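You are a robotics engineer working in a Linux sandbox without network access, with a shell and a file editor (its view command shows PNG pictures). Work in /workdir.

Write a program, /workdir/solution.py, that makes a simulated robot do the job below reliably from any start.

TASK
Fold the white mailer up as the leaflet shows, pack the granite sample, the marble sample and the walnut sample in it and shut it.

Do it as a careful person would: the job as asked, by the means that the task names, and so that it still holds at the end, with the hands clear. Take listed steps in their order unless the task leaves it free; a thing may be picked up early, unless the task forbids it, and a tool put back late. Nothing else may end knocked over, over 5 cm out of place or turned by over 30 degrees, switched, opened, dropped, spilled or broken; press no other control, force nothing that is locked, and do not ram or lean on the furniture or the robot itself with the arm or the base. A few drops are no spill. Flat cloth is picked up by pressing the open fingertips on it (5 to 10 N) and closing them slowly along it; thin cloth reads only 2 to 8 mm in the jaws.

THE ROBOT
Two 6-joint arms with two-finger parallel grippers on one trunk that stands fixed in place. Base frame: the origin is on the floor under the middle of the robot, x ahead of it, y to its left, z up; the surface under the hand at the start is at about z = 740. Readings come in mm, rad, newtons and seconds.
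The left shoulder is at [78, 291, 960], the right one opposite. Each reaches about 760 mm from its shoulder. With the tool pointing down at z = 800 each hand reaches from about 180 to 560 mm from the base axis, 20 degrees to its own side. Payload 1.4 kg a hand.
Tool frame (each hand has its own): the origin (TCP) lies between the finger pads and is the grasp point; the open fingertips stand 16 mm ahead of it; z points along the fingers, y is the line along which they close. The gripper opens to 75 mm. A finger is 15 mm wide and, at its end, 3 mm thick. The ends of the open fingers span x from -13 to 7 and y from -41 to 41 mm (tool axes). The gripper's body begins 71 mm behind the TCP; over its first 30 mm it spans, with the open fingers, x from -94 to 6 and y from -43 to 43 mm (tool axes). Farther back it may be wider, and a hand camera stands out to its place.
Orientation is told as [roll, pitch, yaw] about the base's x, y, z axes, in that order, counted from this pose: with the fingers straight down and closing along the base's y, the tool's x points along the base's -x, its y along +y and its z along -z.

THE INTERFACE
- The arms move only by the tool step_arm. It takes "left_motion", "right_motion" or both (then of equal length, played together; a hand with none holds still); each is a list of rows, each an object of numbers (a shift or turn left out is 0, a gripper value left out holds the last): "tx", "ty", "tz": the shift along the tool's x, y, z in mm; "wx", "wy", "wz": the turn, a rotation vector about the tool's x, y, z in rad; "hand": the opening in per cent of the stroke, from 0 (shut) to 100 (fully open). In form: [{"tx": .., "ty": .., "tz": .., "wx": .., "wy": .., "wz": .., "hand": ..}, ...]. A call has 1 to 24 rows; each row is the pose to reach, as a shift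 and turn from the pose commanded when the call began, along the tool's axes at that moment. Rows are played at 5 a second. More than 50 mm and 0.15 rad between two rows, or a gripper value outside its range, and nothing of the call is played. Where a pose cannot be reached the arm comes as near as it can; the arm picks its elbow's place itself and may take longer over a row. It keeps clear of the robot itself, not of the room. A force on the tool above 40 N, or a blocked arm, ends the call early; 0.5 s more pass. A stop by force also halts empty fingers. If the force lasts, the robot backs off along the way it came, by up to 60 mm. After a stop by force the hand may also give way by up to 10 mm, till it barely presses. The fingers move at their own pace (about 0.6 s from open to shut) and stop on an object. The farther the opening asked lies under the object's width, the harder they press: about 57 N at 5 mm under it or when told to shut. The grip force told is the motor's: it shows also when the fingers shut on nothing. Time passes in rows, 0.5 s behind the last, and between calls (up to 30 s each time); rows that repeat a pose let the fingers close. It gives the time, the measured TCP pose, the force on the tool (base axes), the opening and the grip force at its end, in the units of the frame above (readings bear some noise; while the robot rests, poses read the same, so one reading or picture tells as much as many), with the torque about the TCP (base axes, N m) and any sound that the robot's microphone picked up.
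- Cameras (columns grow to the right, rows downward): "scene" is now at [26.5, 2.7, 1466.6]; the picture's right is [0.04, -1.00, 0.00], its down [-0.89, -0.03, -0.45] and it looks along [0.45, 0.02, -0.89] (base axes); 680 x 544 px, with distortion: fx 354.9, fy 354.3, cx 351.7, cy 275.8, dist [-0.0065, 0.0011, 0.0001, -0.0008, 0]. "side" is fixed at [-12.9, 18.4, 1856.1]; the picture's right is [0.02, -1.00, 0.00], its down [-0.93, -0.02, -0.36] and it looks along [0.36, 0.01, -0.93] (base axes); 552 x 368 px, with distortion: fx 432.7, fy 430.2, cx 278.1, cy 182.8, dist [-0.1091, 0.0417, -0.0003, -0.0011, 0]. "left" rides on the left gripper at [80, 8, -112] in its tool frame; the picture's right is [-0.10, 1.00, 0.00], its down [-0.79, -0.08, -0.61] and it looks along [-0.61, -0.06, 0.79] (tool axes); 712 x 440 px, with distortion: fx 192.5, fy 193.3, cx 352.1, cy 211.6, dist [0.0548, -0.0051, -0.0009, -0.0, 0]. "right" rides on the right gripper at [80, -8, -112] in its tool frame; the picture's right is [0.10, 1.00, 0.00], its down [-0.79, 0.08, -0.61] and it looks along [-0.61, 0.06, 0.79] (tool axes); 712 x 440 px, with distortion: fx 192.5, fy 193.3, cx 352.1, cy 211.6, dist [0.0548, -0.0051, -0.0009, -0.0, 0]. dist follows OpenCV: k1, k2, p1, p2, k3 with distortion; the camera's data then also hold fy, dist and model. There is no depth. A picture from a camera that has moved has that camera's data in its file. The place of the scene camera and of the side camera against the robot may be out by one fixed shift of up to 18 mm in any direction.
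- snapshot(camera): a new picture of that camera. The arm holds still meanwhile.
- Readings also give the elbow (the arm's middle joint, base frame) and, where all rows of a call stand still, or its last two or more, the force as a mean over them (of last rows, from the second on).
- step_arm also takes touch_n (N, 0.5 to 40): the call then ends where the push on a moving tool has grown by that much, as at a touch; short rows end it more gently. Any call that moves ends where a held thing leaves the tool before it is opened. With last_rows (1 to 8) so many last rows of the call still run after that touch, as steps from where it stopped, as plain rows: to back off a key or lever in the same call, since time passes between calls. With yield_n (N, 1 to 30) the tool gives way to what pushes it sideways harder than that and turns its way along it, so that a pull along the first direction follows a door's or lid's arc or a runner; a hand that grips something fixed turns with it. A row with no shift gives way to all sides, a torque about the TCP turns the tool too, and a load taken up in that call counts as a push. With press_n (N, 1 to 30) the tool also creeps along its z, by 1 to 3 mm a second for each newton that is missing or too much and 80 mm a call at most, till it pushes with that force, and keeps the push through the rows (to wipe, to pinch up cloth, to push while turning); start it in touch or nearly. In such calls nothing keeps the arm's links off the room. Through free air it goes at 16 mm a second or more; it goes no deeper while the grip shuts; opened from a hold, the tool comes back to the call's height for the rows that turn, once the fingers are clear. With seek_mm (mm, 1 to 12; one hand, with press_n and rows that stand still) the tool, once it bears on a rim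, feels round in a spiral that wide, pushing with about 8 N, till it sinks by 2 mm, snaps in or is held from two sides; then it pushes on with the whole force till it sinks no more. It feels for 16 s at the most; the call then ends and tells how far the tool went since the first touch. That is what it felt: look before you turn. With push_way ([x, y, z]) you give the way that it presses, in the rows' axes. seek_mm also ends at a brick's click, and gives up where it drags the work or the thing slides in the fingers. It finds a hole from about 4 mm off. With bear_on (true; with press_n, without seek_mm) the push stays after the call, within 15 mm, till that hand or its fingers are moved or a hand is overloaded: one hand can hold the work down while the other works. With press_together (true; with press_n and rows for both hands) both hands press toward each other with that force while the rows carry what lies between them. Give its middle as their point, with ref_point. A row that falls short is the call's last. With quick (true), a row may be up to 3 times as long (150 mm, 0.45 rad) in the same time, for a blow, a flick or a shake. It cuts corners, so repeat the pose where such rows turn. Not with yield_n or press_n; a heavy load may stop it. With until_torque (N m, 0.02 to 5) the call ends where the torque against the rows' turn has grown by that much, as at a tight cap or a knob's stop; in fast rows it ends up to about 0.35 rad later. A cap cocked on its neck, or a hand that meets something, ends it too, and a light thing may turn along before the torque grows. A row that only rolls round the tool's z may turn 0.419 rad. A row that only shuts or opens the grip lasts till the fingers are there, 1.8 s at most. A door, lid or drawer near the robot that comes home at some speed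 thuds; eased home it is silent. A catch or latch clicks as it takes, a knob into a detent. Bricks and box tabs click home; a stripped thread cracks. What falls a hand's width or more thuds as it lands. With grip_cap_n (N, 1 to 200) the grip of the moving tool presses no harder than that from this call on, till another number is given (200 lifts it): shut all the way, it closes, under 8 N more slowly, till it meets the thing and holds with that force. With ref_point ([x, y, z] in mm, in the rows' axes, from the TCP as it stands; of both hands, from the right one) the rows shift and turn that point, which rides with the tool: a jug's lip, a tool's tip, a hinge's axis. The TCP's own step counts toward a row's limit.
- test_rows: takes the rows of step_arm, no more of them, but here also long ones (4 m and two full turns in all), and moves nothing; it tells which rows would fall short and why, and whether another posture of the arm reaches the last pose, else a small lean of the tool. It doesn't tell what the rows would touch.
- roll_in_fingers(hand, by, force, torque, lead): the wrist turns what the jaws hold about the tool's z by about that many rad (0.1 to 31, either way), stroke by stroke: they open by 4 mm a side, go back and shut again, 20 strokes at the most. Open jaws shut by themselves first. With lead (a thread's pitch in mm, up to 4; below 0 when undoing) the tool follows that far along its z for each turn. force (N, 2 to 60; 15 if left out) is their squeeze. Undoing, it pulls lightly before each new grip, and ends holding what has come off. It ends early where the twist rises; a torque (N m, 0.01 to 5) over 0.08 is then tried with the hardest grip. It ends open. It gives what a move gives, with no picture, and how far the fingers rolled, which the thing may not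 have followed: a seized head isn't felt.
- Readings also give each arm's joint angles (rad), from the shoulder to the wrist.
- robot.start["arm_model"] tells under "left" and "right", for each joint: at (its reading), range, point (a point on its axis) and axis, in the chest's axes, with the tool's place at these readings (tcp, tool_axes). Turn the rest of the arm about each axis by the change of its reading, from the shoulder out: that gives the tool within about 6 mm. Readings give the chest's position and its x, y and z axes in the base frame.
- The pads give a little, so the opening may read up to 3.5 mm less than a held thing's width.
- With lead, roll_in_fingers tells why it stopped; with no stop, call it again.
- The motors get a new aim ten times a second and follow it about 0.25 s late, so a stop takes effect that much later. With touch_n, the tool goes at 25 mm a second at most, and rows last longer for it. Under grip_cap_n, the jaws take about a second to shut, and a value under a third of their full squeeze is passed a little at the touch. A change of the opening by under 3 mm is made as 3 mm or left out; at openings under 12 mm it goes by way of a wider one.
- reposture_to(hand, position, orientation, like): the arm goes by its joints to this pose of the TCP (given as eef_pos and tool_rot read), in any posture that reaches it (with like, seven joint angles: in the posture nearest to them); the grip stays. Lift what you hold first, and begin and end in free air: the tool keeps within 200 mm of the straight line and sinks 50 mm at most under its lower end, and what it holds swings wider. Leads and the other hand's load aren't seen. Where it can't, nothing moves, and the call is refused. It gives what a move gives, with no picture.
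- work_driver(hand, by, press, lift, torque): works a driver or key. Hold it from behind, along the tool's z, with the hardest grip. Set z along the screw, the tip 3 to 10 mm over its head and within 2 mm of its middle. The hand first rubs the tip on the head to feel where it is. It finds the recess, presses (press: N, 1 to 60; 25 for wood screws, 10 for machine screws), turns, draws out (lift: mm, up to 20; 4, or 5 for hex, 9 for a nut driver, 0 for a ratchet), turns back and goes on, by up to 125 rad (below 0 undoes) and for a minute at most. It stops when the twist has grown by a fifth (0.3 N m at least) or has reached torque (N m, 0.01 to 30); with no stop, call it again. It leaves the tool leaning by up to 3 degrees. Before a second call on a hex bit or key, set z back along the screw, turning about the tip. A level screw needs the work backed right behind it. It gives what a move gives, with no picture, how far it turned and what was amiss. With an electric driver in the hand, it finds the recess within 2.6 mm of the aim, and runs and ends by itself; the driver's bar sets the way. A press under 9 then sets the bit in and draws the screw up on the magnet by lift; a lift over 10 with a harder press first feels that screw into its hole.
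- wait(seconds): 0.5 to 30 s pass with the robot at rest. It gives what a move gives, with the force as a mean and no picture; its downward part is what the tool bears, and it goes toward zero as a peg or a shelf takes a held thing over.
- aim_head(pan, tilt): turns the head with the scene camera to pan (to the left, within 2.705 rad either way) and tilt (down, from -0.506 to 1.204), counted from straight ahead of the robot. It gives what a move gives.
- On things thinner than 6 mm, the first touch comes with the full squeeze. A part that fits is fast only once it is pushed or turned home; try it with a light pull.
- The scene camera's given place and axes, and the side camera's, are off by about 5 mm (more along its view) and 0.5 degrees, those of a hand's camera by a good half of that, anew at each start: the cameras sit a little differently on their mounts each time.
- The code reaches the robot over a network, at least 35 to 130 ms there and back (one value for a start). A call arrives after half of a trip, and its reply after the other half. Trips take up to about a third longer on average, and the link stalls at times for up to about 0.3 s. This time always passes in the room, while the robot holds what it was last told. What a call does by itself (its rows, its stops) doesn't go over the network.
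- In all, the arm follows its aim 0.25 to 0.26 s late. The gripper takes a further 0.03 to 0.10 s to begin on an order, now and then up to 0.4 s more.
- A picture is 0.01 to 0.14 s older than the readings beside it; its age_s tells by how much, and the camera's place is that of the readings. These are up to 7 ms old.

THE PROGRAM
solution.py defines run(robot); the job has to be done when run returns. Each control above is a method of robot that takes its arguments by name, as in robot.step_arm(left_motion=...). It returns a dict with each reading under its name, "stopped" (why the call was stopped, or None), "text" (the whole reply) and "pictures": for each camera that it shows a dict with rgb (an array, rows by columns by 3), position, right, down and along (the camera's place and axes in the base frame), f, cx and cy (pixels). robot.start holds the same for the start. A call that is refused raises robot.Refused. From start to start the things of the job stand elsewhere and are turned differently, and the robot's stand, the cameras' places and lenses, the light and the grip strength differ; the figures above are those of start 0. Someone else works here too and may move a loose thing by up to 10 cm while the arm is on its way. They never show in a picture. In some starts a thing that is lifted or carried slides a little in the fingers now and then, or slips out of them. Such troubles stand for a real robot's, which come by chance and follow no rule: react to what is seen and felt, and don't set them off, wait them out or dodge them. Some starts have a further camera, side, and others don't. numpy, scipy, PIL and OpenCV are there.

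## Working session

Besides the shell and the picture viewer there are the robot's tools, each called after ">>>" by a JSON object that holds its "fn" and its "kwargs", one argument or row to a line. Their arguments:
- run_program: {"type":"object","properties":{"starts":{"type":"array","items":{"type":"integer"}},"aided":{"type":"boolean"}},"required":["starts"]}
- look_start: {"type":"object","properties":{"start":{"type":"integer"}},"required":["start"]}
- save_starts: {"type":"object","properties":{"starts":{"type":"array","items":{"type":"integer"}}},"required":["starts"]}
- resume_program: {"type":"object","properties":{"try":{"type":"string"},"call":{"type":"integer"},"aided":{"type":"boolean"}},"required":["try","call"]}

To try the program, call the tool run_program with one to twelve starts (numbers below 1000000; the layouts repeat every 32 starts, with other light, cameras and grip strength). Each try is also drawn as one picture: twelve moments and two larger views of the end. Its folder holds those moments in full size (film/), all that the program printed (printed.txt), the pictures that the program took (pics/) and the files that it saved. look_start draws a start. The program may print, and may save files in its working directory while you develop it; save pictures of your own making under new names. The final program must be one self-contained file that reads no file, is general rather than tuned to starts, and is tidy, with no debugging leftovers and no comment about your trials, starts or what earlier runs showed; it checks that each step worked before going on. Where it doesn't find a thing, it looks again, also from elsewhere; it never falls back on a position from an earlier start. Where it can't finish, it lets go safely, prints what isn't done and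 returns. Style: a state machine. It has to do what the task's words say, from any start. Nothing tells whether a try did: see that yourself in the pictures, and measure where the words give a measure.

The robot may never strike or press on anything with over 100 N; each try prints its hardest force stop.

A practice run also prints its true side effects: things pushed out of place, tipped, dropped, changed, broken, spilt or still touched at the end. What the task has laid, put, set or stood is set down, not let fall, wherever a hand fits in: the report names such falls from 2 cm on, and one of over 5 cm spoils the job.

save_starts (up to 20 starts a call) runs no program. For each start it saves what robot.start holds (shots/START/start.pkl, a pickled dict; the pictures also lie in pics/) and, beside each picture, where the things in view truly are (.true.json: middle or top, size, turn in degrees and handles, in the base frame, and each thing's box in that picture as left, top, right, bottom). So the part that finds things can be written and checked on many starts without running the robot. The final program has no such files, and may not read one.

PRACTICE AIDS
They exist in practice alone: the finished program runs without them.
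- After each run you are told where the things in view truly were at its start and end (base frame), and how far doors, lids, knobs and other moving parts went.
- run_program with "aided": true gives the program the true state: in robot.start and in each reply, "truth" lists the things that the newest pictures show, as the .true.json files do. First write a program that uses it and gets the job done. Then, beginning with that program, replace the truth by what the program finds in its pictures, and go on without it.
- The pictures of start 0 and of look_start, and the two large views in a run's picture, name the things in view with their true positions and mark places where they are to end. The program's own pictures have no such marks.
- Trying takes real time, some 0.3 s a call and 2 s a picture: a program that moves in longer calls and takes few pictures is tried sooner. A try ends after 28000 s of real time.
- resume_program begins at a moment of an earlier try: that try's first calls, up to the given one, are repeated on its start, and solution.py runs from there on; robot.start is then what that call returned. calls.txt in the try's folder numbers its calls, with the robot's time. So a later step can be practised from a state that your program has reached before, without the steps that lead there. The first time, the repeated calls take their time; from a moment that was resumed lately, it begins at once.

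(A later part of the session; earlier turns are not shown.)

```bash
cd /workdir/dev/lib; cat c_box.py d_see.py
```

```text
# ---------------------------------------------------------------- the mailer

# The mailer's own axes: X along the front wall to the right, Y toward the lid, Z up; the origin is under the floor's
# middle. A panel is (parent, a point of its crease, the way it extends from there, its outline), all of the flat blank.
def mirrored(points, sx=-1, sy=1):
    return [(x * sx, y * sy) for x, y in points]


def both_halves(half):
    return half + mirrored(half)[::-1]


EAR = [(105, 63.5), (108, 63.5), (160, 65), (163.7, 69), (163.7, 106.8), (138.7, 120.6), (105, 123)]
WING = [(97, 127.4), (100.1, 127.6), (114.5, 132.2), (129.2, 144.4), (142, 161.3), (152, 178.4), (152.1, 219.1),
        (97, 238.4)]
PANELS = {
    "floor": (None, (0, 0), (0, 1), both_halves([(108.3, -61.5), (108.3, 61.5)])),
    "front": ("floor", (0, -61.5), (0, -1), both_halves([(105, -61.5), (105, -124.7), (10, -124.8), (7, -118), (2, -115)])),
    "back": ("floor", (0, 61.5), (0, 1), both_halves([(105, 61.5), (105, 124.5)])),
    "lid": ("back", (0, 124.5), (0, 1), both_halves([(98.5, 124.5), (98.5, 244.3)])),
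    "tuck": ("lid", (0, 244.3), (0, 1), both_halves([(93, 244.3), (93, 284.8), (86.7, 295.7), (75.5, 301.9)])),
}
for sx, end in ((-1, "left "), (1, "right ")):
    PANELS.update({
        end + "front ear": ("front", (105 * sx, 0), (sx, 0), mirrored(EAR, sx, -1)),
        end + "back ear": ("back", (105 * sx, 0), (sx, 0), mirrored(EAR, sx)),
        end + "wing": ("lid", (97 * sx, 0), (sx, 0), mirrored(WING, sx)),
        end + "outer": ("floor", (108.3 * sx, 0), (sx, 0),
                        mirrored([(108.3, -62), (171.3, -63), (171.3, 63), (108.3, 62)], sx)),
        end + "top": (end + "outer", (171.3 * sx, 0), (sx, 0),
                      mirrored([(171.3, -61), (178, -59.1), (178, 59.1), (171.3, 61)], sx)),
        end + "inner": (end + "top", (178 * sx, 0), (sx, 0),
                        mirrored([(178, -59.1), (241.3, -56), (241.3, 56), (178, 59.1)], sx)),
    })


NAMES = list(PANELS)
CREASES = np.array([(*PANELS[name][1], 1.5) for name in NAMES])
CREASE_AXES = np.array([(PANELS[name][2][1], -PANELS[name][2][0], 0.0) for name in NAMES])


def rides_on(name, other):
    return name is not None and (name == other or rides_on(PANELS[name][0], other))


RIDES_ON = np.array([[rides_on(name, other) for other in NAMES] for name in NAMES])
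PANEL_MAP = np.full((900, 1000), -1, np.int32)
for index, name in enumerate(NAMES):
    corners = np.round((np.array(PANELS[name][3]) + [250, 135]) * 2).astype(np.int32)
    cv2.fillPoly(PANEL_MAP, [corners], index)


def panel_at(flat):
    """The index of the panel at points of the flat blank, or -1."""
    cells = np.clip((flat[..., :2] + [250, 135]) * 2 + 0.5, 0, [999, 899]).astype(int)
    return PANEL_MAP[cells[..., 1], cells[..., 0]]


def panel_edges(spacing=6.0):
    """Points along all panels' edges: the panel, the place, the outward way, and whether the card is cut there."""
    rows = []
    for index, name in enumerate(NAMES):
        corners = np.array([(x, y, 1.5) for x, y in PANELS[name][3]])
        for a, b in zip(corners, np.roll(corners, -1, 0)):
            count = int(np.linalg.norm(b - a) / spacing - 0.3)
            for k in range(count):
                p, out = a + (b - a) * (k + 0.5) / count, cross(unit(b - a), EZ)
                out = out if panel_at(p - 2 * out) == index else -out
                other = int(panel_at(p + 1.2 * out))
                crease = other >= 0 and (PANELS[name][0] == NAMES[other] or PANELS[NAMES[other]][0] == name)
                if not (abs(p[0]) > 240 and 19 < abs(p[1]) < 46):
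                    rows.append((index, p, out, not crease))
    return [np.array(column) for column in zip(*rows)]


EDGE_PANEL, EDGE_PLACE, EDGE_OUT, EDGE_CUT = panel_edges()


class Mailer:
    """Where the mailer lies (x, y, yaw in degrees) and how far each crease is folded (degrees)."""

    def __init__(self, x, y, yaw, folds=()):
        self.pose = vec(x, y, yaw)
        self.folds = {name: 0.0 for name in NAMES} | dict(folds)

    @property
    def origin(self):
        return vec(*self.pose[:2], TABLE)

    @property
    def axes(self):
        return turn(EZ, self.pose[2])

    def at(self, X, Y, Z):
        return self.origin + self.axes @ vec(X, Y, Z)

    def local(self, p):
        return (p - self.origin) @ self.axes

    def changed(self, folds=()):
        return Mailer(*self.pose, self.folds | dict(folds))

    def frames(self):
        """For each panel, the rotation and shift that take its points from the flat blank to the base frame."""
        turns, shifts = [self.axes], [self.origin]
        for name, crease, axis in list(zip(NAMES, CREASES, CREASE_AXES))[1:]:
            parent, fold = NAMES.index(PANELS[name][0]), turn(axis, self.folds[name])
            turns.append(turns[parent] @ fold)
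            shifts.append(turns[parent] @ (crease - fold @ crease) + shifts[parent])
        return np.array(turns), np.array(shifts)

    def points(self, name, flat):
        """Base-frame places of points (X, Y, Z of the flat blank) on a panel."""
        turns, shifts = self.frames()
        return np.asarray(flat, float) @ turns[NAMES.index(name)].T + shifts[NAMES.index(name)]

    def distance_from(self, other):
        """The farthest that a corner of the floor lies from where the other mailer has it."""
        return max(np.linalg.norm(self.at(X, Y, 0) - other.at(X, Y, 0)) for X in (-108, 108) for Y in (-61, 61))


# ---------------------------------------------------------------- pictures

HEAD_SPREAD = vec(12, 12, 12, 0.01, 0.01, 0.01)


class Picture:
    """A picture, with its camera where the calibration puts it."""

    def __init__(self, data, rig, arm=None):
        self.rgb, self.arm = np.ascontiguousarray(data["rgb"]), arm
        self.focus, self.centre = vec(data["f"], data.get("fy", data["f"])), vec(data["cx"], data["cy"])
        self.lens = vec(*data.get("dist", [0.0] * 5))
        self.given = vec(*data["position"]), vec(data["right"], data["down"], data["along"]).T
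        self.terms, self.spread = (arm.terms, ARM_SPREAD) if arm else (rig.head_terms, HEAD_SPREAD)
        self.joints, self.strain = (arm.joints, np.linalg.norm(arm.aim.push)) if arm else (None, 0.0)
        spheres = [[part[:-3] if other is arm else part for part in other.spheres()] for other in rig.arms]
        self.spheres = [np.concatenate(parts) for parts in zip(*spheres)]
        self.logs = cv2.GaussianBlur(np.log(self.rgb.astype(np.float32) + 8), (0, 0), 0.7)
        self.white, self.bright = 1.3 * self.logs[..., 2] - self.logs[..., 0], self.logs[..., 2]
        self.place, self.axes = self.camera()

    def camera(self):
        place, axes = self.given
        if not self.arm:
            return place + self.terms[:3], axes @ rot(self.terms[3:])
        p, R = forward(self.arm.side, self.joints)[:2]
        true_p, true_R = self.arm.true_tcp(self.joints)
        return true_p + true_R @ ((place - p) @ R + self.terms[24:27]), true_R @ rot(self.terms[27:]) @ R.T @ axes

    def project(self, points):
        d = (points - self.place) @ self.axes
        depth = np.maximum(d[..., 2], 1)
        x, y = d[..., 0] / depth, d[..., 1] / depth
        k1, k2, p1, p2, k3 = self.lens
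        r2 = np.minimum(x * x + y * y, 6)
        grow = 1 + r2 * (k1 + r2 * (k2 + r2 * k3))
        bent = np.stack([x * grow + 2 * p1 * x * y + p2 * (r2 + 2 * x * x),
                         y * grow + p1 * (r2 + 2 * y * y) + 2 * p2 * x * y], -1)
        return bent * self.focus + self.centre

    def framed(self, points):
        pixels = self.project(points)
        inside = (pixels > 3).all(-1) & (pixels < vec(*self.rgb.shape[1::-1]) - 4).all(-1)
        return inside & ((points - self.place) @ self.axes[:, 2] > 30)

    def shows(self, points):
        """Which points are in the picture and not behind an arm or the robot's platform."""
        rays = points - self.place
        lengths = np.linalg.norm(rays, axis=-1, keepdims=True)
        centres, radii = self.spheres[0] - self.place, self.spheres[1]
        along = rays / lengths @ centres.T
        behind = ((centres ** 2).sum(1) - along ** 2 < radii ** 2) & (along > 0) & (along < lengths)
        return self.framed(points) & ~behind.any(-1) & (np.maximum(points[..., 0], self.place[0]) > 200)

    def look_up(self, image, pixels):
        return map_coordinates(image, [pixels[..., 1], pixels[..., 0]], order=1, mode="nearest")

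    def from_above(self, image, points):
        """An image resampled at a grid of base-frame points."""
        pixels = self.project(points).astype(np.float32)
        return cv2.remap(image, pixels[..., 0], pixels[..., 1], cv2.INTER_LINEAR, borderMode=cv2.BORDER_REPLICATE)

    def across(self, points, outward, along):
        """For edge points: their pixels, the edge's normal there, and the pixels gained along it for each mm moved."""
        pixels = self.project(points)
        slopes = np.stack([self.project(points + 0.1 * axis) - pixels for axis in np.eye(3)], -1) * 10
        way = np.einsum("nij,nj->ni", slopes, along)
        normals = way[:, ::-1] * [1, -1] / (np.linalg.norm(way, axis=1, keepdims=True) + 1e-9)
        gains = np.einsum("ni,nij->nj", normals, slopes)
        signs = np.sign((gains * outward).sum(1))[:, None]
        return pixels, normals * signs, gains * signs


def card_depth(frames, eye, points):
    """For each panel and point: how far along the way from the eye to that point the panel lies (1 at the point)."""
    turns, shifts = frames
    eyes = np.einsum("kij,ki->kj", turns, eye - shifts)
    rays = (points - eye) @ turns
    depth = (1.5 - eyes[:, 2:]) / np.where(np.abs(rays[..., 2]) < 1e-6, 1e-6, rays[..., 2])
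    met = panel_at(eyes[:, None] + depth[..., None] * rays) == np.arange(len(NAMES))[:, None]
    return np.where(met & (depth > 0), depth, np.inf)


class Edges:
    """The mailer's edges that a picture should show: card against the bench, or against card that lies behind it."""

    def __init__(self, picture, mailer, chosen=slice(None)):
        self.picture, self.frames = picture, mailer.frames()
        panels, cut, eye = EDGE_PANEL[chosen], EDGE_CUT[chosen], picture.place
        turns = self.frames[0][panels]
        middle = np.einsum("nij,nj->ni", turns, EDGE_PLACE[chosen]) + self.frames[1][panels]
        out, up = np.einsum("nij,nj->ni", turns, EDGE_OUT[chosen]), turns[:, :, 2]
        along, distance = np.cross(up, out), np.linalg.norm(middle - eye, axis=1)
        ray, pixel = (middle - eye) / distance[:, None], distance / picture.focus[0]
        aside = np.cross(ray, along)
        aside *= (np.sign((aside * out).sum(1)) / (np.linalg.norm(aside, axis=1) + 1e-9))[:, None]
        facing, band = -(ray * up).sum(1), -3 * (ray * out).sum(1) / pixel

        depth = card_depth(self.frames, eye, middle)
        depth[panels, np.arange(len(panels))] = np.inf
        probe = aside * (1.5 + 1.6 * pixel)[:, None]
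        inner, outer = (card_depth(self.frames, eye, middle + way * probe).min(0) for way in (-1, 1))
        clear = (np.minimum(depth.min(0), outer + 0.02) > 1 - 1.5 / distance) & picture.shows(middle)
        ridge = cut & (band > 0.5) & (np.isfinite(outer) | (np.abs(facing) < 0.2))
        step = ~ridge & np.isfinite(inner) & (np.abs(facing) > 0.2) & (outer > 1 + 12 / distance)
        rim = np.where(cut[:, None], up * np.sign(facing)[:, None], aside) * 1.5

        keep = clear & (step | ridge)
        self.panels, self.ridge, self.band = panels[keep], ridge[keep], band[keep]
        self.on_bench, self.shaded = ~np.isfinite(outer[keep]), np.abs(up[keep, 2]) < 0.8
        self.points = (middle + rim * step[:, None])[keep]
        self.pixels, self.normals, self.gains = picture.across(self.points, aside[keep], along[keep])

    def responses(self, reach):
        """Offsets (pixels) across the edges, and how much like its edge the picture looks at each."""
        offsets = np.arange(-reach, reach + 0.01, 0.5)
        pixels = self.pixels[:, None] + offsets[:, None] * self.normals[:, None]
        apart = (self.normals * np.where(self.ridge, self.band / 2 + 1.4, 1.2)[:, None])[:, None]
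        picture, ways = self.picture, pixels + apart * vec(-1, 0, 1)[:, None, None, None]
        inner, middle, outer = picture.look_up(picture.bright, ways)
        whiter = np.subtract(*picture.look_up(picture.white, ways[::2])) * self.on_bench[:, None]
        contrast = np.abs(inner - outer)
        step = np.maximum(whiter, 0.6 * contrast * (self.shaded | ~self.on_bench)[:, None])
        return offsets, np.where(self.ridge[:, None], (inner + outer) / 2 - middle - 0.3 * contrast, step)

    def measure(self, reach):
        """How far (pixels) each edge lies from where it should, and whether it was found."""
        offsets, found = self.responses(reach + 0.5)
        peaks = (found[:, 1:-1] >= found[:, :-2]) & (found[:, 1:-1] > found[:, 2:])
        worth = np.minimum(found, 0.22 + 0.15 * found)[:, 1:-1] * peaks * np.exp(-0.4 * (offsets[1:-1] / reach) ** 2)
        best, rows = worth.argmax(1) + 1, np.arange(len(found))
        before, top, after = (found[rows, best + k] for k in (-1, 0, 1))
        finer = 0.25 * (before - after) / np.minimum(before - 2 * top + after, -1e-6)
        return offsets[best] + np.clip(finer, -0.5, 0.5), (worth.max(1, initial=0) > 0) & (top > 0.06)

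    def slopes(self, mailer, folds):
        """Pixels gained across each edge for the mailer's pose and folds, and for the camera's place and turn."""
        turns, shifts = self.frames
        columns = [self.gains[:, 0], self.gains[:, 1],
                   np.radians(np.cross(self.points - mailer.origin, self.gains)[:, 2])]
        for k in map(NAMES.index, folds):
            lever = np.cross(self.points - turns[k] @ CREASES[k] - shifts[k], self.gains)
            columns.append(np.radians(lever @ turns[k] @ CREASE_AXES[k]) * RIDES_ON[self.panels, k])
        camera = np.hstack([self.gains, np.cross(self.points - self.picture.place, self.gains)])
        return np.array(columns).T, -camera


def fit(pictures, mailer, folds, spread, camera_spread, reaches, chosen=slice(None)):
    """Moves the mailer, the named folds and the cameras till the edges lie on those in the pictures.

    The spreads tell how far each may be off. Gives the fit's information matrix."""
    size = 3 + len(folds)
    prior = np.diag(np.concatenate([spread, np.ravel(camera_spread)]) ** -2.0)
    moved = np.zeros(len(prior))
    for reach in reaches:
        rows, offsets = [], []
        for n, picture in enumerate(pictures):
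            edges = Edges(picture, mailer, chosen)
            offset, found = edges.measure(reach)
            row = np.zeros((len(found), len(prior)))
            row[:, :size], row[:, size + 6 * n:size + 6 * n + 6] = edges.slopes(mailer, folds)
            rows.append(row[found])
            offsets.append(offset[found])
        rows, offsets, change = np.vstack(rows), np.concatenate(offsets), np.zeros(len(prior))
        for k in range(6):
            width = max(0.6, reach / (2 + k))
            weights = 1 / (1 + ((offsets - rows @ change) / width) ** 2) ** 2 / max(1, width) ** 2
            information = rows.T @ (rows * weights[:, None]) + prior
            change = np.linalg.solve(information, rows.T @ (weights * offsets) - prior @ moved)
        moved += change
        mailer.pose += change[:3]
        for name, degrees in zip(folds, change[3:size]):
            mailer.folds[name] += degrees
        for picture, own in zip(pictures, change[size:].reshape(-1, 6)):
            picture.place, picture.axes = picture.place + own[:3], rot(own[3:]) @ picture.axes
    return information


def support(pictures, mailer, chosen=slice(None), reach=1.5):
    """How many of the mailer's edge points are found where they should be, and how many should be seen."""
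    found = [Edges(picture, mailer, chosen).measure(reach)[1] for picture in pictures]
    return sum(hits.sum() for hits in found), sum(len(hits) for hits in found)


def table_grid(xs, ys, z=TABLE):
    return np.stack([*np.meshgrid(xs, ys, indexing="ij"), np.full((len(xs), len(ys)), z)], -1)


def search_mailer(picture, mailer, yaws):
    """Mailers, folded like this one, that best match the white shape in a picture from the head; the best first."""
    xs, ys, half = np.arange(-150, 1100, 5.0), np.arange(-750, 750, 5.0), 76
    grid = table_grid(xs, ys)
    white = picture.from_above(cv2.GaussianBlur(picture.white, (0, 0), 0.7), grid)
    seen = picture.shows(grid).astype(np.float32)
    slopes = [cv2.Sobel(white, cv2.CV_32F, *order, scale=0.25) for order in ((0, 1), (1, 0))]
    scale = cv2.erode(seen, np.ones((3, 3))) / (np.hypot(*slopes) + 0.12)
    slopes, matches = [slope * scale for slope in slopes], []
    around = np.arange(-half, half + 1) * 5.0
    for yaw in yaws:
        tried = Mailer(*mailer.pose[:2], yaw, mailer.folds)
        patch = table_grid(around + tried.pose[0], around + tried.pose[1]).reshape(-1, 3)
        shape = np.isfinite(card_depth(tried.frames(), picture.place, patch).min(0)).reshape(2 * half + 1, -1)
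        shape = cv2.GaussianBlur(shape.astype(np.float32), (0, 0), 0.9)
        score = sum(cv2.matchTemplate(slope, cv2.Sobel(shape, cv2.CV_32F, *order), cv2.TM_CCORR)
                    for slope, order in zip(slopes, ((0, 1), (1, 0))))
        i, j = np.unravel_index(score.argmax(), score.shape)
        matches.append((score[i, j], Mailer(xs[i + half], ys[j + half], yaw, mailer.folds)))
    return [match for _, match in sorted(matches, key=lambda pair: -pair[0])]


def edges_of(names):
    """Which edge points ride on any of these panels."""
    return RIDES_ON[EDGE_PANEL][:, [NAMES.index(name) for name in names]].any(1)


def likeness(pictures, mailer):
    """Grows with each stretch of edge that is seen where it should be, and shrinks with each that is not."""
    total = 0.0
    for picture in pictures:
        edges = Edges(picture, mailer)
        crowd = np.maximum(1 - cdist(edges.pixels, edges.pixels, "sqeuclidean") / 12, 0).sum(1)
        total += (np.clip((edges.responses(1.0)[1].max(1) - 0.07) / 0.1, -0.7, 1) / crowd).sum()
    return total


def doubt(name, low, high):
    """The two ends of the range in which a crease may stand."""
    return {name: low}, {name: high}


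def scan(pictures, mailer, low, high):
    """The folds between low and high that suit the pictures best."""
    sweep = 0.0
    for name in low:
        k = NAMES.index(name)
        radii = np.linalg.norm(np.cross(EDGE_PLACE[edges_of([name])] - CREASES[k], CREASE_AXES[k]), axis=1)
        sweep += radii.max() * math.radians(abs(high[name] - low[name]))
    tries = [{name: low[name] + (high[name] - low[name]) * t for name in low}
             for t in np.linspace(0, 1, int(sweep / 3.2) + 2)]
    return max(tries, key=lambda folds: likeness(pictures, mailer.changed(folds))
               - max(abs(folds[name] - mailer.folds[name]) for name in folds) / 30)


def track(pictures, mailer, doubts):
    """Fits the mailer to the pictures, trying out the doubtful folds. Gives the share of its edges that is found."""
    unsure = [name for low, _ in doubts for name in low]
    for picture in pictures:
        picture.place, picture.axes = picture.camera()
    camera_spread = np.outer([1 + picture.strain / 4 for picture in pictures], [1, 1, 1, 0.003, 0.003, 0.003])
    fit(pictures, mailer, [], [10, 10, 3], camera_spread, (7, 5, 3, 2), ~edges_of(unsure))
    for _ in range(2 if len(doubts) > 1 else 1):
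        for low, high in doubts:
            mailer.folds.update(scan(pictures, mailer, low, high))
        spread = [2, 2, 1] + [8 if name in unsure else 4 for name in NAMES[1:]]
        fit(pictures, mailer, NAMES[1:], spread, camera_spread, (4, 3, 2, 1.5))
    found, expected = support(pictures, mailer)
    return found / max(expected, 40)


# ---------------------------------------------------------------- calibration

class Calibration:
    """Finds the errors of the arms and cameras from pictures of the flat blank."""

    def __init__(self):
        self.sightings = []

    def add(self, picture, blank):
        """Takes in a picture, if the blank's edges are well found in it."""
        known = sum(other.terms is picture.terms for other, *_ in self.sightings)
        tries = [np.zeros(3)] + [way * axis for axis in np.eye(3) * 0.05 for way in (-1, 1)] * (known < 3)
        for nudge in tries:
            picture.place, picture.axes = picture.camera()
            picture.axes = picture.axes @ rot(nudge)
            reaches = (24, 16) * (known < 3) + (10, 6, 4, 2.5, 2, 2)
            information = fit([picture], blank.changed(), [], [1e-3] * 3, [15] * 3 + [0.07] * 3, reaches)
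            found, expected = support([picture], blank)
            if found > max(60, 0.7 * expected):
                noise = np.linalg.inv(information[3:, 3:]) + np.diag([0.5 ** 2] * 3 + [0.002 ** 2] * 3)
                seen = blank.local(picture.place), blank.axes.T @ picture.axes
                sighting = picture, blank, seen, np.linalg.cholesky(np.linalg.inv(noise)).T
                self.sightings.append((*sighting, self.slopes(*sighting)))
                self.solve()
                return True
        return False

    @staticmethod
    def misfit(picture, blank, seen, weights):
        place, axes = picture.camera()
        return weights @ np.concatenate([place - blank.at(*seen[0]), rotvec(axes @ (blank.axes @ seen[1]).T)])

    def slopes(self, picture, blank, *rest):
        """The arrays of unknowns that bear on a sighting, their spreads, and its misfit's slopes for them."""
        now, blocks = self.misfit(picture, blank, *rest), []
        for values, spread in ((picture.terms, picture.spread), (blank.pose, vec(1e3, 1e3, 1e3))):
            columns = []
            for k, step in enumerate(np.minimum(spread / 100, 0.05)):
                values[k] += step
                columns.append((self.misfit(picture, blank, *rest) - now) / step)
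                values[k] -= step
            blocks.append((values, spread, np.array(columns).T))
        return blocks

    def solve(self):
        blocks = {id(values): (values, spread) for *_, own in self.sightings for values, spread, _ in own}
        starts = dict(zip(blocks, np.cumsum([0] + [len(values) for values, _ in blocks.values()])))
        spread = np.concatenate([spread for _, spread in blocks.values()])
        for k in range(4):
            normal = np.eye(len(spread))
            pull = np.concatenate([values for values, _ in blocks.values()]) / spread * (spread < 1e3)
            for *sighting, own in self.sightings:
                misfit, row = self.misfit(*sighting), np.zeros((6, len(spread)))
                for values, scale, slopes in own:
                    row[:, starts[id(values)]:starts[id(values)] + len(values)] = slopes * scale
                weight = 1 / (1 + misfit @ misfit / 30) if k else 1
                normal += weight * row.T @ row
                pull += weight * row.T @ misfit
            change = np.linalg.solve(normal, -pull) * spread
            for key, (values, _) in blocks.items():
                values += change[starts[key]:starts[key] + len(values)]
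```

```bash
cd /workdir/dev/lib; cat f_fold.py
```

```text
# ---------------------------------------------------------------- a hand at the mailer

# Ways for a hand's camera to face, in the hand's axes.
OUTWARD, FORWARD = (1, 0, 0), (0, -1, 0)
HOLDING = -0.36, 0.3, -1


class Hand:
    """An arm's steps and moves in the mailer's axes, with X counted toward the arm's own side."""

    def __init__(self, job, arm):
        self.job, self.rig, self.arm, self.end = job, job.rig, arm, arm.name + " "

    @property
    def axes(self):
        return self.job.mailer.axes * [-self.arm.side, 1, 1]

    @property
    def other(self):
        return self.job.left if self is self.job.right else self.job.right

    @property
    def place(self):
        return (self.arm.pose().p - self.job.mailer.origin) @ self.axes

    def step(self, place, pointing, camera, grip=0.0, push=(0, 0, 0), mailer=None):
        mailer = mailer or self.job.mailer
        axes = mailer.axes * [-self.arm.side, 1, 1]
        turned = tool_axes(axes @ pointing, axes @ camera)
        return self.arm.leaned(Step(mailer.origin + axes @ place, turned, grip, axes @ push))

    def move(self, steps, speed, brace=None, **options):
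        """Moves through the steps; the other hand, which holds the mailer, can brace it with a sideways force."""
        holder = self.other.arm
        braced = [] if brace is None else [(holder, holder.aim._replace(push=holder.aim.push * EZ + self.axes @ brace))]
        self.rig.move((self.arm, steps), *braced, speed=speed, **options)

    def swing(self, steps):
        self.rig.swing((self.arm, steps))

    def settle(self, tolerance=0.8):
        self.rig.settle(self.arm, tolerance=tolerance)

    def aside(self):
        """The step beside the mailer from which the hand's camera sees all of it."""
        return self.step((235, -50, 130), (-0.3, 0.15, -1), (1, -0.7, 0))

    def pin(self, place, pointing, camera, force):
        """Holds the mailer down with the shut fingertips."""
        turned = tool_axes(pointing, camera)
        touch = vec(*place) + EZ * max(abs(turned[2, 0]) * 6, abs(turned[2, 1]) * 2)
        over = vec(place[0], place[1] - 20 * (pointing[1] > 0.25), max(80, place[2] + 50))
        round_lid = [self.step((170, -85, 115), pointing, (1, -0.3, 0)), self.step((30, -55, 95), pointing, camera)]
        self.swing(round_lid * (pointing is HOLDING) + [self.step(over, pointing, camera)])
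        self.job.confirm()
        self.move(self.step(touch + 6 * EZ, pointing, camera), 18)
        self.settle(1.5)
        self.move([self.step(touch - 2 * EZ, pointing, camera, push=-EZ * share * force) for share in (0, 1)], 4)
        self.job.confirm(self.other.arm)

    def unpin(self, shift):
        free = self.arm.aim._replace(push=np.zeros(3))
        self.move([free, free._replace(p=free.p + 8 * EZ), free._replace(p=free.p + self.axes @ shift)], 15)

    def hold(self, place, force):
        """Holds the mailer down inside its walls, clear of the upright lid."""
        self.pin(place, HOLDING, OUTWARD, force)

    def leave(self):
        self.unpin((10, -30, 85))
        self.move(self.step((170, -85, 115), HOLDING, (1, -0.3, 0)), 25)
        self.swing(self.aside())


class Flap:
    """A flap that swings up from the bench, with the pad of one open finger at its free edge."""

    def __init__(self, hand, crease, outward, camera, pointing=None):
        self.hand, self.crease, self.outward, self.camera = hand, vec(*crease, 0), vec(*outward, 0), camera
        self.pointing = -0.19 * self.outward - EZ if pointing is None else pointing
        closing = tool_axes(self.pointing, camera)[:, 1]
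        self.offset = -14 * closing * np.sign(closing @ self.outward)

    def step(self, radius, angle, rise=0.0, inward=0.0, lift=0.0, behind=0.0):
        """The pad at a radius and angle from the crease, pushing toward the crease and round it."""
        along, normal = self.outward * cosd(angle) + EZ * sind(angle), EZ * cosd(angle) - self.outward * sind(angle)
        place = self.crease + along * radius - normal * behind + EZ * rise + self.offset
        return self.hand.step(place, self.pointing, self.camera, 28, normal * lift - along * inward)

    def pad(self):
        return self.hand.place - self.offset - self.crease

    def angle(self):
        return math.degrees(math.atan2(self.pad()[2], self.pad() @ self.outward))

    def engage(self, radius, force, rise=0.0):
        """Slides the pad along the bench against the edge and pushes on it. Gives the height of the bench."""
        hand, outside = self.hand, radius + 6
        hand.swing(self.step(outside, 0, 60))
        hand.move(self.step(outside, 0, 8 + rise), 15)
        hand.settle()
        hand.move([self.step(outside, 0, rise), self.step(outside, 0, rise, lift=-7)], 3)
        height = self.pad()[2]
        hand.move([self.step(outside, 0, height, force / 2, -4 - 0.6 * force),
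                   self.step(radius - 4, 0, height, force, -4 - 0.9 * force)], 3, brace=self.outward * 0.55 * force)
        hand.move([self.step(radius - 4, 0, height, force, -force * share) for share in (0.9, 0.6, 0.3, 0)], 3)
        return height

    def scoop(self, radius, force, lift, top, curl=0.0):
        """Raises the edge by the pad's friction, far enough for it to stay off the bench."""
        height = self.engage(radius, force)
        self.hand.move([self.step(radius - 4 - curl * (angle / top) ** 2.5, angle, height, force,
                                  lift * min(1, angle / 18)) for angle in np.linspace(0, top, 7)], 3)
        self.hand.rig.wait(4)
        self.hand.move([self.step(radius - 2, 0.6 * top, 0, 0.6 * force, lift / 2), self.step(radius + 3, top / 2),
                        self.step(radius + 15, top / 2), self.step(radius + 15, top / 2, 50)], 10, brace=np.zeros(3))


# ---------------------------------------------------------------- folding the tray

# Folded card springs back by some 40 per cent, so each crease is first bent well past its place.

def flatten(hand, step, angle, goal):
    """Presses a wall on, harder each time, till it lies at the goal angle, and keeps it there."""
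    aim, force = goal - 3, 7
    for _ in range(6):
        hand.move(step(aim, force), 6)
        missing = goal - angle()
        if missing < 1.2:
            break
        aim, force = min(aim + 0.55 * missing, goal + 10), min(force + 0.6 * missing, 20)
    hand.rig.wait(7)


def fold_front_wall(job, again):
    worker, holder = job.right, job.left
    if job.fold("front") < 4:
        holder.pin((-15, 18, 3), (-0.6, -0.2, -1), OUTWARD, 24)
        Flap(worker, (32, -61.5), (0, -1), OUTWARD).scoop(63.2, 13 + min(again, 2), 4, 24)
        holder.unpin((20, 0, 75))
        job.expect({"front": 7})
    holder.pin((22, 18, 3), (-0.55, 0, -1), FORWARD, 22)
    flap, start = Flap(worker, (80, -61.5), (0, -1), OUTWARD, (-0.3, 0.25, -1)), job.fold("front")
    if start < 18:
        height = flap.engage(62, 7, 2)
        worker.move([flap.step(59, angle, height, 7, min(5, angle / 3)) for angle in (0, 5, 10, 15, 22, 30)], 4)
    else:
        worker.swing(flap.step(76, start - 10, 40))
        worker.move([flap.step(76, start - 10, 2), flap.step(55, start - 6, 2)], 8)
    worker.move([flap.step(radius, angle, 2, inward, lift, behind) for radius, angle, inward, lift, behind
                 in ((58, 45, 5, 5, 0), (56, 60, 2, 4.5, 0), (53, 75, 0, 4, 2), (50, 90, 0, 4, 2))
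                 if angle > min(start, 89)], 6)

    def over(angle, force):
        return flap.step(50, angle, 2, 0, force, 2)

    worker.move([over(angle, 4) for angle in (105, 120, 135, 145)], 6, brace=-EY)
    flatten(worker, over, flap.angle, 155 + 3 * min(again, 2))
    worker.move([over(angle, 0) for angle in (145, 120, 100, 84)] + [flap.step(70, 84), flap.step(100, 84)], 12)
    job.expect({"front": 92, "left front ear": -30, "right front ear": -30})
    worker.swing(worker.aside())
    holder.unpin((20, 0, 90))
    holder.swing(holder.aside())
    return [doubt("front", 0, 110), doubt("left front ear", -75, 10), doubt("right front ear", -75, 10)]


def wing_grip(hand, reach, fold, grip, back=0.0, lift=0.0):
    """The fingers astride the right wing, which stands at that fold while the back wall stands at its own."""
    raised, crease, outward = turn(EX, back), vec(0, 61.5, 1.5), vec(cosd(fold), 0, sind(fold))
    twist = 0.36 * back
    place = raised @ (vec(97, 198, 1.5) + outward * reach - crease) + crease
    return hand.step(place, raised @ (-outward * cosd(twist) + EY * (0.05 - sind(twist))),
                     raised @ (outward * sind(twist) - EY * cosd(twist)), grip, raised @ EZ * lift)


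def raise_wing(job):
    """Bends the right wing up from the bench and brings the open fingers round it."""
    worker = job.right

    def spatula(X, Z, push=(0, 0, 0)):
        place = vec(X, 198, Z) + 20 * vec(-sind(26), 0, cosd(26))
        return worker.step(place, (-cosd(26), 0.05, -sind(26)), FORWARD, 40, push)

    if job.fold("right wing") > 25:
        worker.swing(wing_grip(worker, 105, 36, 34))
        worker.move(wing_grip(worker, 44, 36, 34), 10)
        return
    for force in (8, 10):
        if job.fold("right wing") < 7:
            Flap(worker, (97, 195), (1, 0), FORWARD).scoop(55, force, 3, 42)
            job.look([doubt("right wing", 0, 35)], [worker.arm])
    if job.fold("right wing") < 5:
        raise Trouble("the wing slipped off the finger")
    worker.swing(spatula(175, 50))
    worker.move(spatula(165, 9), 12)
    worker.settle()
    worker.move([spatula(162, 3, (0, 0, -1.5)), spatula(140, 3, (-1, 0, -1.5))], 5)
    worker.move([spatula(97 + 43 * cosd(angle), 3 + 43 * sind(angle), 2.5 * vec(-sind(angle), 0, cosd(angle)))
                 for angle in (10, 25, 40, 55, 62)], 6)
    job.rig.wait(5)
    worker.move(wing_grip(worker, 44, 50, 34), 8)
    job.expect({"right wing": 33})


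def lift_lid(job, again):
    """Starts the back wall's fold, with the lid's right wing for a handle."""
    worker, holder = job.right, job.left
    holder.pin((45, 185, 3), (-0.3, 0.3, -1), (1, -0.7, 0), 20)
    raise_wing(job)
    worker.move([wing_grip(worker, 44, 32, 24), wing_grip(worker, 24, 32, 16)], 7)
    holder.unpin((0, 0, 90))
    holder.pin((10, -12, 3), (-0.5, 0.05, -1), OUTWARD, 20)
    worker.move([wing_grip(worker, 24, 32, 0)] * 3, 25, grip_cap_n=6 + 3 * min(again, 2))
    worker.move([wing_grip(worker, 24, 32 - back / 6, 0, back, min(3, back / 5)) for back in (7, 15, 30)], 6)
    worker.move([wing_grip(worker, 24, 32 - back / 6, 0, back, 2) for back in (45, 60, 75, 88)], 9)
    job.rig.wait(4)
    worker.move([wing_grip(worker, 24, 17, 0, back) for back in (75, 60, 50)] + [wing_grip(worker, 24, 17, 30, 50)] * 2
                + [wing_grip(worker, 85, 17, 30, 50)], 14, grip_cap_n=200)
    job.expect({"back": 47, "right wing": 28})
    holder.unpin((60, 0, 90))
    job.rig.swing((holder.arm, holder.aside()), (worker.arm, worker.aside()))
    return [doubt("back", 0, 70), doubt("right wing", 0, 60)]


def fold_back_wall(job, again):
    """Pushes the lid over from behind, then slides down to the back wall and presses that."""
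    worker, holder, level, steep = job.right, job.left, (-1, 0.15, -0.62), (-0.6, 0, -1)

    def behind(X, radius, angle, force=0.0, gap=8, pointing=level):
        along, normal = vec(0, cosd(angle), sind(angle)), vec(0, -sind(angle), cosd(angle))
        return worker.step(vec(X, 61.5, 1.5) + along * radius - normal * gap, pointing, FORWARD, 0, normal * force)

    def angle_now():
        _, Y, Z = worker.place - (0, 61.5, 1.5)
        return math.degrees(math.atan2(Z, Y) + math.asin(6 / math.hypot(Y, Z)))

    holder.pin((166, -25, 3), (-0.7, 0, -1), FORWARD, 24)
    start = max(min(job.fold("back") - 21, 60), 10)
    worker.swing(behind(190, 160, start))
    worker.move(behind(80, 160, start), 25)
    worker.move([behind(80, 162, angle, 1.6 * np.clip((angle - 40) / 50, 0, 1))
                 for angle in (27, 42, 60, 75, 90, 105, 120) if angle > start], 10)
    worker.move([behind(78, 130, 130, 1.8, 8, (-0.8, 0.05, -0.8)), behind(75, 85, 132, 2.8, 7, steep),
                 behind(72, 50, 135, 4, 7, steep), behind(72, 50, 145, 4, 6, steep)], 8)
    flatten(worker, lambda angle, force: behind(72, 50, angle, force, 6, steep), angle_now, 155 + 3 * min(again, 2))
    worker.move([behind(72, 50, 145, 0, 7, steep), behind(72, 50, 132, 0, 7, steep), behind(75, 85, 130, 0, 8, steep),
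                 behind(78, 130, 128, 0, 8, (-0.8, 0.05, -0.8))]
                + [behind(80, 162, angle) for angle in (120, 100, 85, 75)] + [behind(200, 150, 75)], 14)
    job.expect({"back": 91, "left back ear": -25, "right back ear": -25})
    worker.swing(worker.aside())
    holder.unpin((40, 0, 100))
    holder.swing(holder.aside())
    return [doubt("back", 40, 105), doubt("left back ear", -75, 10), doubt("right back ear", -75, 10)]


def ear_pose(yaw):
    return vec(-cosd(yaw), sind(yaw), -1.1), vec(-sind(yaw), -cosd(yaw), 0)


def start_front_ear(hand):
    """Swings a front ear part way, straddled and pushed low down, so that its wall stays where it is."""
    def straddle(angle, grip, gap=0.0, force=0.0, Z=14):
        along, normal = vec(cosd(angle), sind(angle), 0), vec(-sind(angle), cosd(angle), 0)
        roll = min(angle, angle / 2)
        turned = tool_axes(-0.35 * along + (0.16 + (angle - roll) / 150) * normal - EZ, (cosd(roll), sind(roll), 0))
        closing = turned[:, 1] * np.sign(turned[:, 1] @ normal)
        place = vec(105, -61.5, Z) + along * 46 - normal * (1.5 + gap + 6 * sind(angle - roll)) + closing * grip / 2
        return hand.step(place, turned[:, 2], turned[:, 0], grip, normal * force)

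    hand.swing(straddle(-22, 64, 31, Z=85))
    hand.move(straddle(-22, 64, 31), 15)
    hand.move([straddle(-18, 40, 10), straddle(-8, 30, 0, 1.5)]
              + [straddle(angle, 30, 0, 2.5) for angle in (10, 25, 40, 55)], 8)
    hand.rig.wait(3)
    hand.move([straddle(40, 30, 6), straddle(28, 36, 16), straddle(28, 36, 16, Z=80)], 14)


def fold_ear(hand, wall, peak):
    way = -1 if wall == "front" else 1

    def behind(angle, gap=0.0, force=0.0, reach=44, rise=0):
        up, inward = vec(0, way * cosd(88), sind(88)), vec(0, -way * sind(88), cosd(88))
        along, normal = EX * cosd(angle) + inward * sind(angle), inward * cosd(angle) - EX * sind(angle)
        pose = ear_pose(np.interp(angle, [0, 60, 150], [-15, 5, 28] if wall == "front" else [-5, 8, 38]))
        gap += 1.5 + np.abs(normal @ tool_axes(*pose)) @ [6, 2, 0]
        place = vec(105, way * 61.5, 1.5 + rise) + up * 15 + along * reach - normal * gap
        return hand.step(place, *pose, 0, normal * force)

    if wall == "front":
        if hand.job.fold(hand.end + "front ear") < 20:
            start_front_ear(hand)
        hand.swing(behind(0, 18, reach=80, rise=50))
        hand.move([behind(0, 18, reach=72), behind(0, 16, reach=46)], 15)
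        hand.move([behind(angle, 0, 2) for angle in (15, 30, 45, 60)], 8)
    else:
        hand.swing(hand.step((165, 122, 85), *ear_pose(-10)))
        hand.move(hand.step((126, 122, 16), *ear_pose(-10)), 15)
        hand.move([hand.step(place, *ear_pose(-10)) for place in ((136, 104, 16), (146, 84, 16))]
                  + [behind(angle, 0, 2.5 * min(1, (angle + 20) / 30)) for angle in (0, 15, 30, 45, 60)], 8)
    hand.move([behind(angle, 0, 2) for angle in (75, 90, 105, 120, 132, 143, peak)], 8)
    hand.rig.wait(6)
    hand.move([behind(angle) for angle in (140, 125, 105, 88)] + [behind(75, 10), behind(70, 45, rise=40)], 14)
    hand.job.expect({f"{hand.end}{wall} ear": 90, wall: 82})


def fold_ears(worker, again):
    job, holder, ears = worker.job, worker.other, []
    holder.hold((30, -12, 3), 22)
    for wall in ("front", "back"):
        if job.fold(f"{worker.end}{wall} ear") < EAR_WANTED:
            fold_ear(worker, wall, 155 + 4 * min(again, 2))
            ears.append(doubt(f"{worker.end}{wall} ear", -50, 120))
    worker.swing(worker.aside())
    holder.leave()
    return [doubt("front", 65, 110), doubt("back", 65, 100)] + ears


def square_walls(job, again):
    """Pushes the front and back walls upright, where folding the ears has left them leaning out."""
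    worker, holder, extra = job.right, job.left, 2 * min(again, 2)
    holder.hold((30, -12, 3), 22)
    pose = (-0.7, 0.2, -1), (0.3, -1, 0)
    worker.swing(worker.step((95, -105, 100), *pose))
    worker.move([worker.step((85, -105, 42), *pose), worker.step((85, -64 + extra, 42), *pose, 0, (0, 2.5, 0))], 10)
    job.rig.wait(2)
    worker.move([worker.step(place, *pose) for place in ((85, -100, 42), (190, -100, 110))], 15)
    pose = (-1, 0.15, -0.62), FORWARD
    worker.swing(worker.step((220, 40, 150), *pose))
    worker.move([worker.step((X, 150, 150), *pose) for X in (200, 80)], 25)
    worker.move(worker.step((80, 62 - 2 * extra, 150), *pose), 12)
    job.rig.wait(2)
    worker.move([worker.step((X, 120, 150), *pose) for X in (80, 200)], 15)
    job.expect({"front": 91, "back": 90})
    worker.swing(worker.aside())
    holder.leave()
    return [doubt("front", 70, 105), doubt("back", 70, 100)]


def side_folds(hand, outer, top, inner):
    return {hand.end + "outer": outer, hand.end + "top": top, hand.end + "inner": inner}


def roll_side(worker, again):
    """Stands a side wall up, rolls its inner half over the ears and presses its tabs into the floor."""
    job, holder = worker.job, worker.other

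    def sweep(X, Z, pitch, grip=0.0, push=(0, 0, 0)):
        place = vec(X, -12, Z) - vec(-sind(pitch), 0, cosd(pitch)) * grip / 2
        return worker.step(place, (-cosd(pitch), 0.5 * sind(pitch) ** 2, -sind(pitch)), FORWARD, grip, push)

    def raising(angle, pitch=35, grip=0):
        return sweep(108.3 + 108 * cosd(angle) + 2 * sind(angle), 1.5 + 108 * sind(angle) - 2 * cosd(angle), pitch,
                     grip, 1.5 * vec(-sind(angle), 0, cosd(angle)))

    def rolling(angle, pitch, grip, force):
        top = min(angle - 10, 88)
        return sweep(108.3 - 6.7 * sind(top) - 47 * sind(angle) + 3 * cosd(angle),
                     64.5 + 6.7 * cosd(top) + 47 * cosd(angle) + 3 * sind(angle), pitch, grip,
                     -force * vec(cosd(angle), 0, sind(angle)))

    def upright(X, Z, grip, force=0.0):
        return worker.step((X, -12, Z), (0, 0.5, -1), FORWARD, grip, -force * EZ)

    holder.hold((50, -15, 3), 22)
    for force in (5, 6.5):
        if job.fold(worker.end + "top") < 9:
            Flap(worker, (108.3, -10), (1, 0), FORWARD).scoop(133, force, 1.2, 38, 15)
            job.look([doubt(worker.end + "top", 0, 45)], [worker.arm])
    if job.fold(worker.end + "top") < 7:
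        raise Trouble("the side wall slipped off the finger")
    worker.swing(sweep(265, 60, 35))
    worker.move([sweep(255, 6, 35), sweep(226, 6, 35)], 10)
    worker.move([raising(10), raising(20), raising(35), raising(50, 38, 20), raising(65, 48, 50), raising(80, 60, 75),
                 raising(95, 72, 75), raising(108, 84, 75)], 9)
    worker.move([rolling(55, 88, 75, 3), rolling(70, 90, 75, 3), rolling(85, 90, 75, 3), rolling(100, 90, 75, 3),
                 rolling(115, 90, 72, 2.5)], 6)
    worker.move([rolling(125, 90, 56, 2), rolling(140, 90, 42, 1), rolling(155, 90, 31, 0)], 5)
    worker.move([upright(109.8 - grip / 2, Z, grip) for Z, grip in ((22, 34), (12, 36), (10, 36))], 4)
    worker.settle()
    worker.move([upright(109.8 - grip / 2, Z, grip) for Z, grip in ((10.5, 28), (11, 20), (12, 14))]
                + [upright(105.3, 12, 5)] * 2, 4, grip_cap_n=30)
    worker.move([upright(105.3, Z, grip) for Z, grip in ((12, 14), (12, 24), (30, 36), (90, 36))], 10, grip_cap_n=200)
    worker.move([upright(105, 90, 0), upright(105, 77, 0)], 10)
    worker.settle()
    worker.move([upright(105, Z, 0, force) for Z, force in ((68, 3), (67, 22), (67, 22), (68, 0), (100, 0))], 4)
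    job.expect(side_folds(worker, 90, 90, 90)
               | {worker.end + "front ear": 90, worker.end + "back ear": 90, "front": 90, "back": 90})
    worker.swing(worker.aside())
    holder.leave()
    return [(side_folds(worker, 0, 0, 0), side_folds(worker, 90, 90, 90))]


def flatten_wing(job, again):
    """Bends the right wing back, out of the right side wall's way."""
    worker, holder = job.right, job.left

    def before(angle, force=0.0, gap=0, reach=38, Z=104):
        along, normal = vec(cosd(angle), -sind(angle), 0), vec(sind(angle), cosd(angle), 0)
        yaw = np.interp(angle, [-45, 40], [35, 60])
        return worker.step(vec(97, 61.5, Z) + along * reach - normal * (4 + gap), (-cosd(yaw), sind(yaw), -0.75),
                           (cosd(yaw), -sind(yaw), 0), 0, normal * force)

    holder.hold((12, -15, 3), 25)
    worker.swing(before(45, 0, 25, 80, 130))
    worker.move(before(45, 0, 12), 15)
    worker.move([before(30, 1), before(10, 3), before(-10, 4), before(-30, 4), before(-50 - 8 * min(again, 1), 4)], 7)
    job.rig.wait(5)
    worker.move([before(-25), before(0), before(15, 0, 15), before(15, 0, 25, 90, 120)], 14)
    job.expect({"right wing": -3})
    worker.swing(worker.aside())
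    holder.leave()
    return [doubt("right wing", -25, 50)]


# ---------------------------------------------------------------- folding the lid

def fold_tuck_flap(job, again):
    """Pinches the tuck flap from the side and rolls it over; the lid gives way backward meanwhile."""
    worker, holder, rest = job.right, job.left, job.fold("tuck")

    def astride(fold, lid, grip=0, away=0):
        along = vec(0, -sind(lid + fold), cosd(lid + fold))
        place = vec(68, 61.5 - 120 * sind(lid), 64.5 + 120 * cosd(lid)) + along * 22 + vec(1, -0.15, -0.1) * away
        return worker.step(place, -EX * cosd(20) - along * sind(20), -along, grip)

    holder.hold(job.middle_of_load(holder), 25)
    rest, lid = max(rest, 0), np.clip(job.fold("back") + job.fold("lid") - 90, -10, 5)
    worker.swing(astride(rest, lid, 50, 100))
    worker.move(astride(rest, lid, 50), 15)
    worker.move([astride(rest, lid)] * 3, 25, grip_cap_n=200)
    worker.move([astride(fold, -0.27 * fold) for fold in (15, 30, 45, 60, 75, 90, 100, 112 + 5 * min(again, 1))
                 if fold > rest], 8)
    job.rig.wait(5)
    worker.move([astride(90, -20), astride(68, -8)], 12)
    worker.move([astride(64, -4), astride(64, -4, 30), astride(64, -4, 30), astride(64, -4, 30, 100)], 14)
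    job.expect({"tuck": 62, "lid": -5})
    worker.swing(worker.aside())
    holder.leave()
    return [doubt("lid", -20, 10), doubt("tuck", -10, 90)]


def fold_wing(worker, again):
    job, holder = worker.job, worker.other

    def behind(angle, force=0.0, gap=0, reach=36):
        along, normal = vec(cosd(angle), -sind(angle), 0), vec(-sind(angle), -cosd(angle), 0)
        yaw = np.interp(angle, [0, 90, 168], [0, 15, 48])
        pointing, camera = vec(-cosd(yaw), sind(yaw), -math.tan(math.pi / 6)), vec(-sind(yaw), -cosd(yaw), 0)
        place = vec(97, 61.5, 104) + along * reach - normal * (1.5 + gap + 6 * abs(camera @ normal))
        return worker.step(place, pointing, camera, 0, normal * force)

    holder.hold(job.middle_of_load(holder), 25)
    worker.swing(behind(0, 0, 34, 110))
    worker.move([behind(0, 0, 26), behind(0, 0, 10)], 15)
    worker.move([behind(0, 2), behind(15, 4.5), behind(30, 5), behind(45, 4)], 6)
    worker.move([behind(angle, 3.5) for angle in (60, 75, 90, 105, 120, 135, 150, 160, 172 + 5 * min(again, 2))], 8)
    job.rig.wait(7)
    worker.move([behind(angle) for angle in (150, 130, 110, 95)] + [behind(90, 0, 60)], 14)
    job.expect({worker.end + "wing": 94, "lid": -9})
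    worker.swing(worker.aside())
    holder.leave()
    return [doubt("lid", -20, 10), doubt(worker.end + "wing", -10, 115)]


def shut_lid(job, again):
    """Tips the lid forward, takes lid and tuck flap between the fingers and steers the flap behind the front wall."""
    worker, holder = job.right, job.left

    def behind(lid, force=0.0, gap=0, X=40):
        along, normal = vec(0, -sind(lid), cosd(lid)), vec(0, cosd(lid), sind(lid))
        place = vec(X, 61.5, 64.5) + along * 104 + normal * (8 + gap)
        return worker.step(place, (-1, 0.15, -0.62), FORWARD, 0, -normal * force)

    def astride(lid, tuck, reach=28, away=0, slack=0, effort=1):
        lean, flap = np.interp(lid, [35, 70], [12, 38]), lid + tuck
        crease, along = vec(-10, 61.5 - 120 * sind(lid), 64.5 + 120 * cosd(lid)), vec(0, -sind(flap), cosd(flap))
        flap_normal, lid_normal, closing = (vec(0, cosd(angle), sind(angle)) for angle in (flap, lid, lean))
        pointing = unit(vec(-0.4, sind(lean), -cosd(lean)))
        grip = (reach * sind(tuck) + 1.5 - 1.5 * cosd(tuck)) / cosd(lid - lean)
        place = crease + along * reach + 1.5 * flap_normal + closing * grip / 2 - pointing * away
        push = -effort * (flap_normal * np.clip((tuck - 66) / 7, 0, 6) + 2 * lid_normal)
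        return worker.step(place, pointing, OUTWARD, grip + slack, push)

    def on_top(lid, force):
        place = vec(-10, 61.5 - 100 * sind(lid), 67 + 100 * cosd(lid)) - 30 * vec(0, cosd(30), sind(30))
        return worker.step(place, (-0.4, sind(30), -cosd(30)), OUTWARD, 60, -force * EZ)

    holder.pin((105, -15, 66), (-0.65, 0.1, -1), FORWARD, 22)
    if job.fold("lid") < 25:
        start = min(job.fold("back") + job.fold("lid") - 94, -12)
        worker.swing(behind(start, 0, 15, 200))
        worker.move(behind(start, 0, 15), 25)
        worker.move([behind(0, 1), behind(15, 3), behind(30, 3), behind(45, 2.5), behind(65, 2.5)], 10)
        job.rig.wait(4)
        worker.move([behind(50), behind(30), behind(25, 0, 20)], 14)
        job.expect({"lid": 35})
        worker.move(astride(36, 70, 28, 50, 24, 0), 25)
    else:
        worker.swing([worker.step((150, -60, 200), (-0.4, 0.2, -1), OUTWARD), astride(36, 70, 28, 50, 24, 0)])
    job.confirm(worker.arm)
    worker.move([astride(36, 70, 28, 0, 24, 0), astride(38, 85, 28, 0, 14), astride(42, 100, 28, 0, 6),
                 astride(48, 110), astride(54, 114), astride(60, 114), astride(66, 112), astride(73, 106, 24)], 6)
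    worker.move([on_top(76, 2), on_top(82, 4), on_top(90, 8), on_top(90, 16), on_top(90, 16)], 5)
    job.rig.wait(5)
    worker.move([on_top(90, 0), on_top(40, 0)], 8)
    job.expect({"lid": 90, "tuck": 88, "left wing": 91, "right wing": 91})
    worker.swing(worker.aside())
    holder.unpin((20, 0, 50))
    holder.swing(holder.aside())
    return [doubt("lid", 20, 92)]
```

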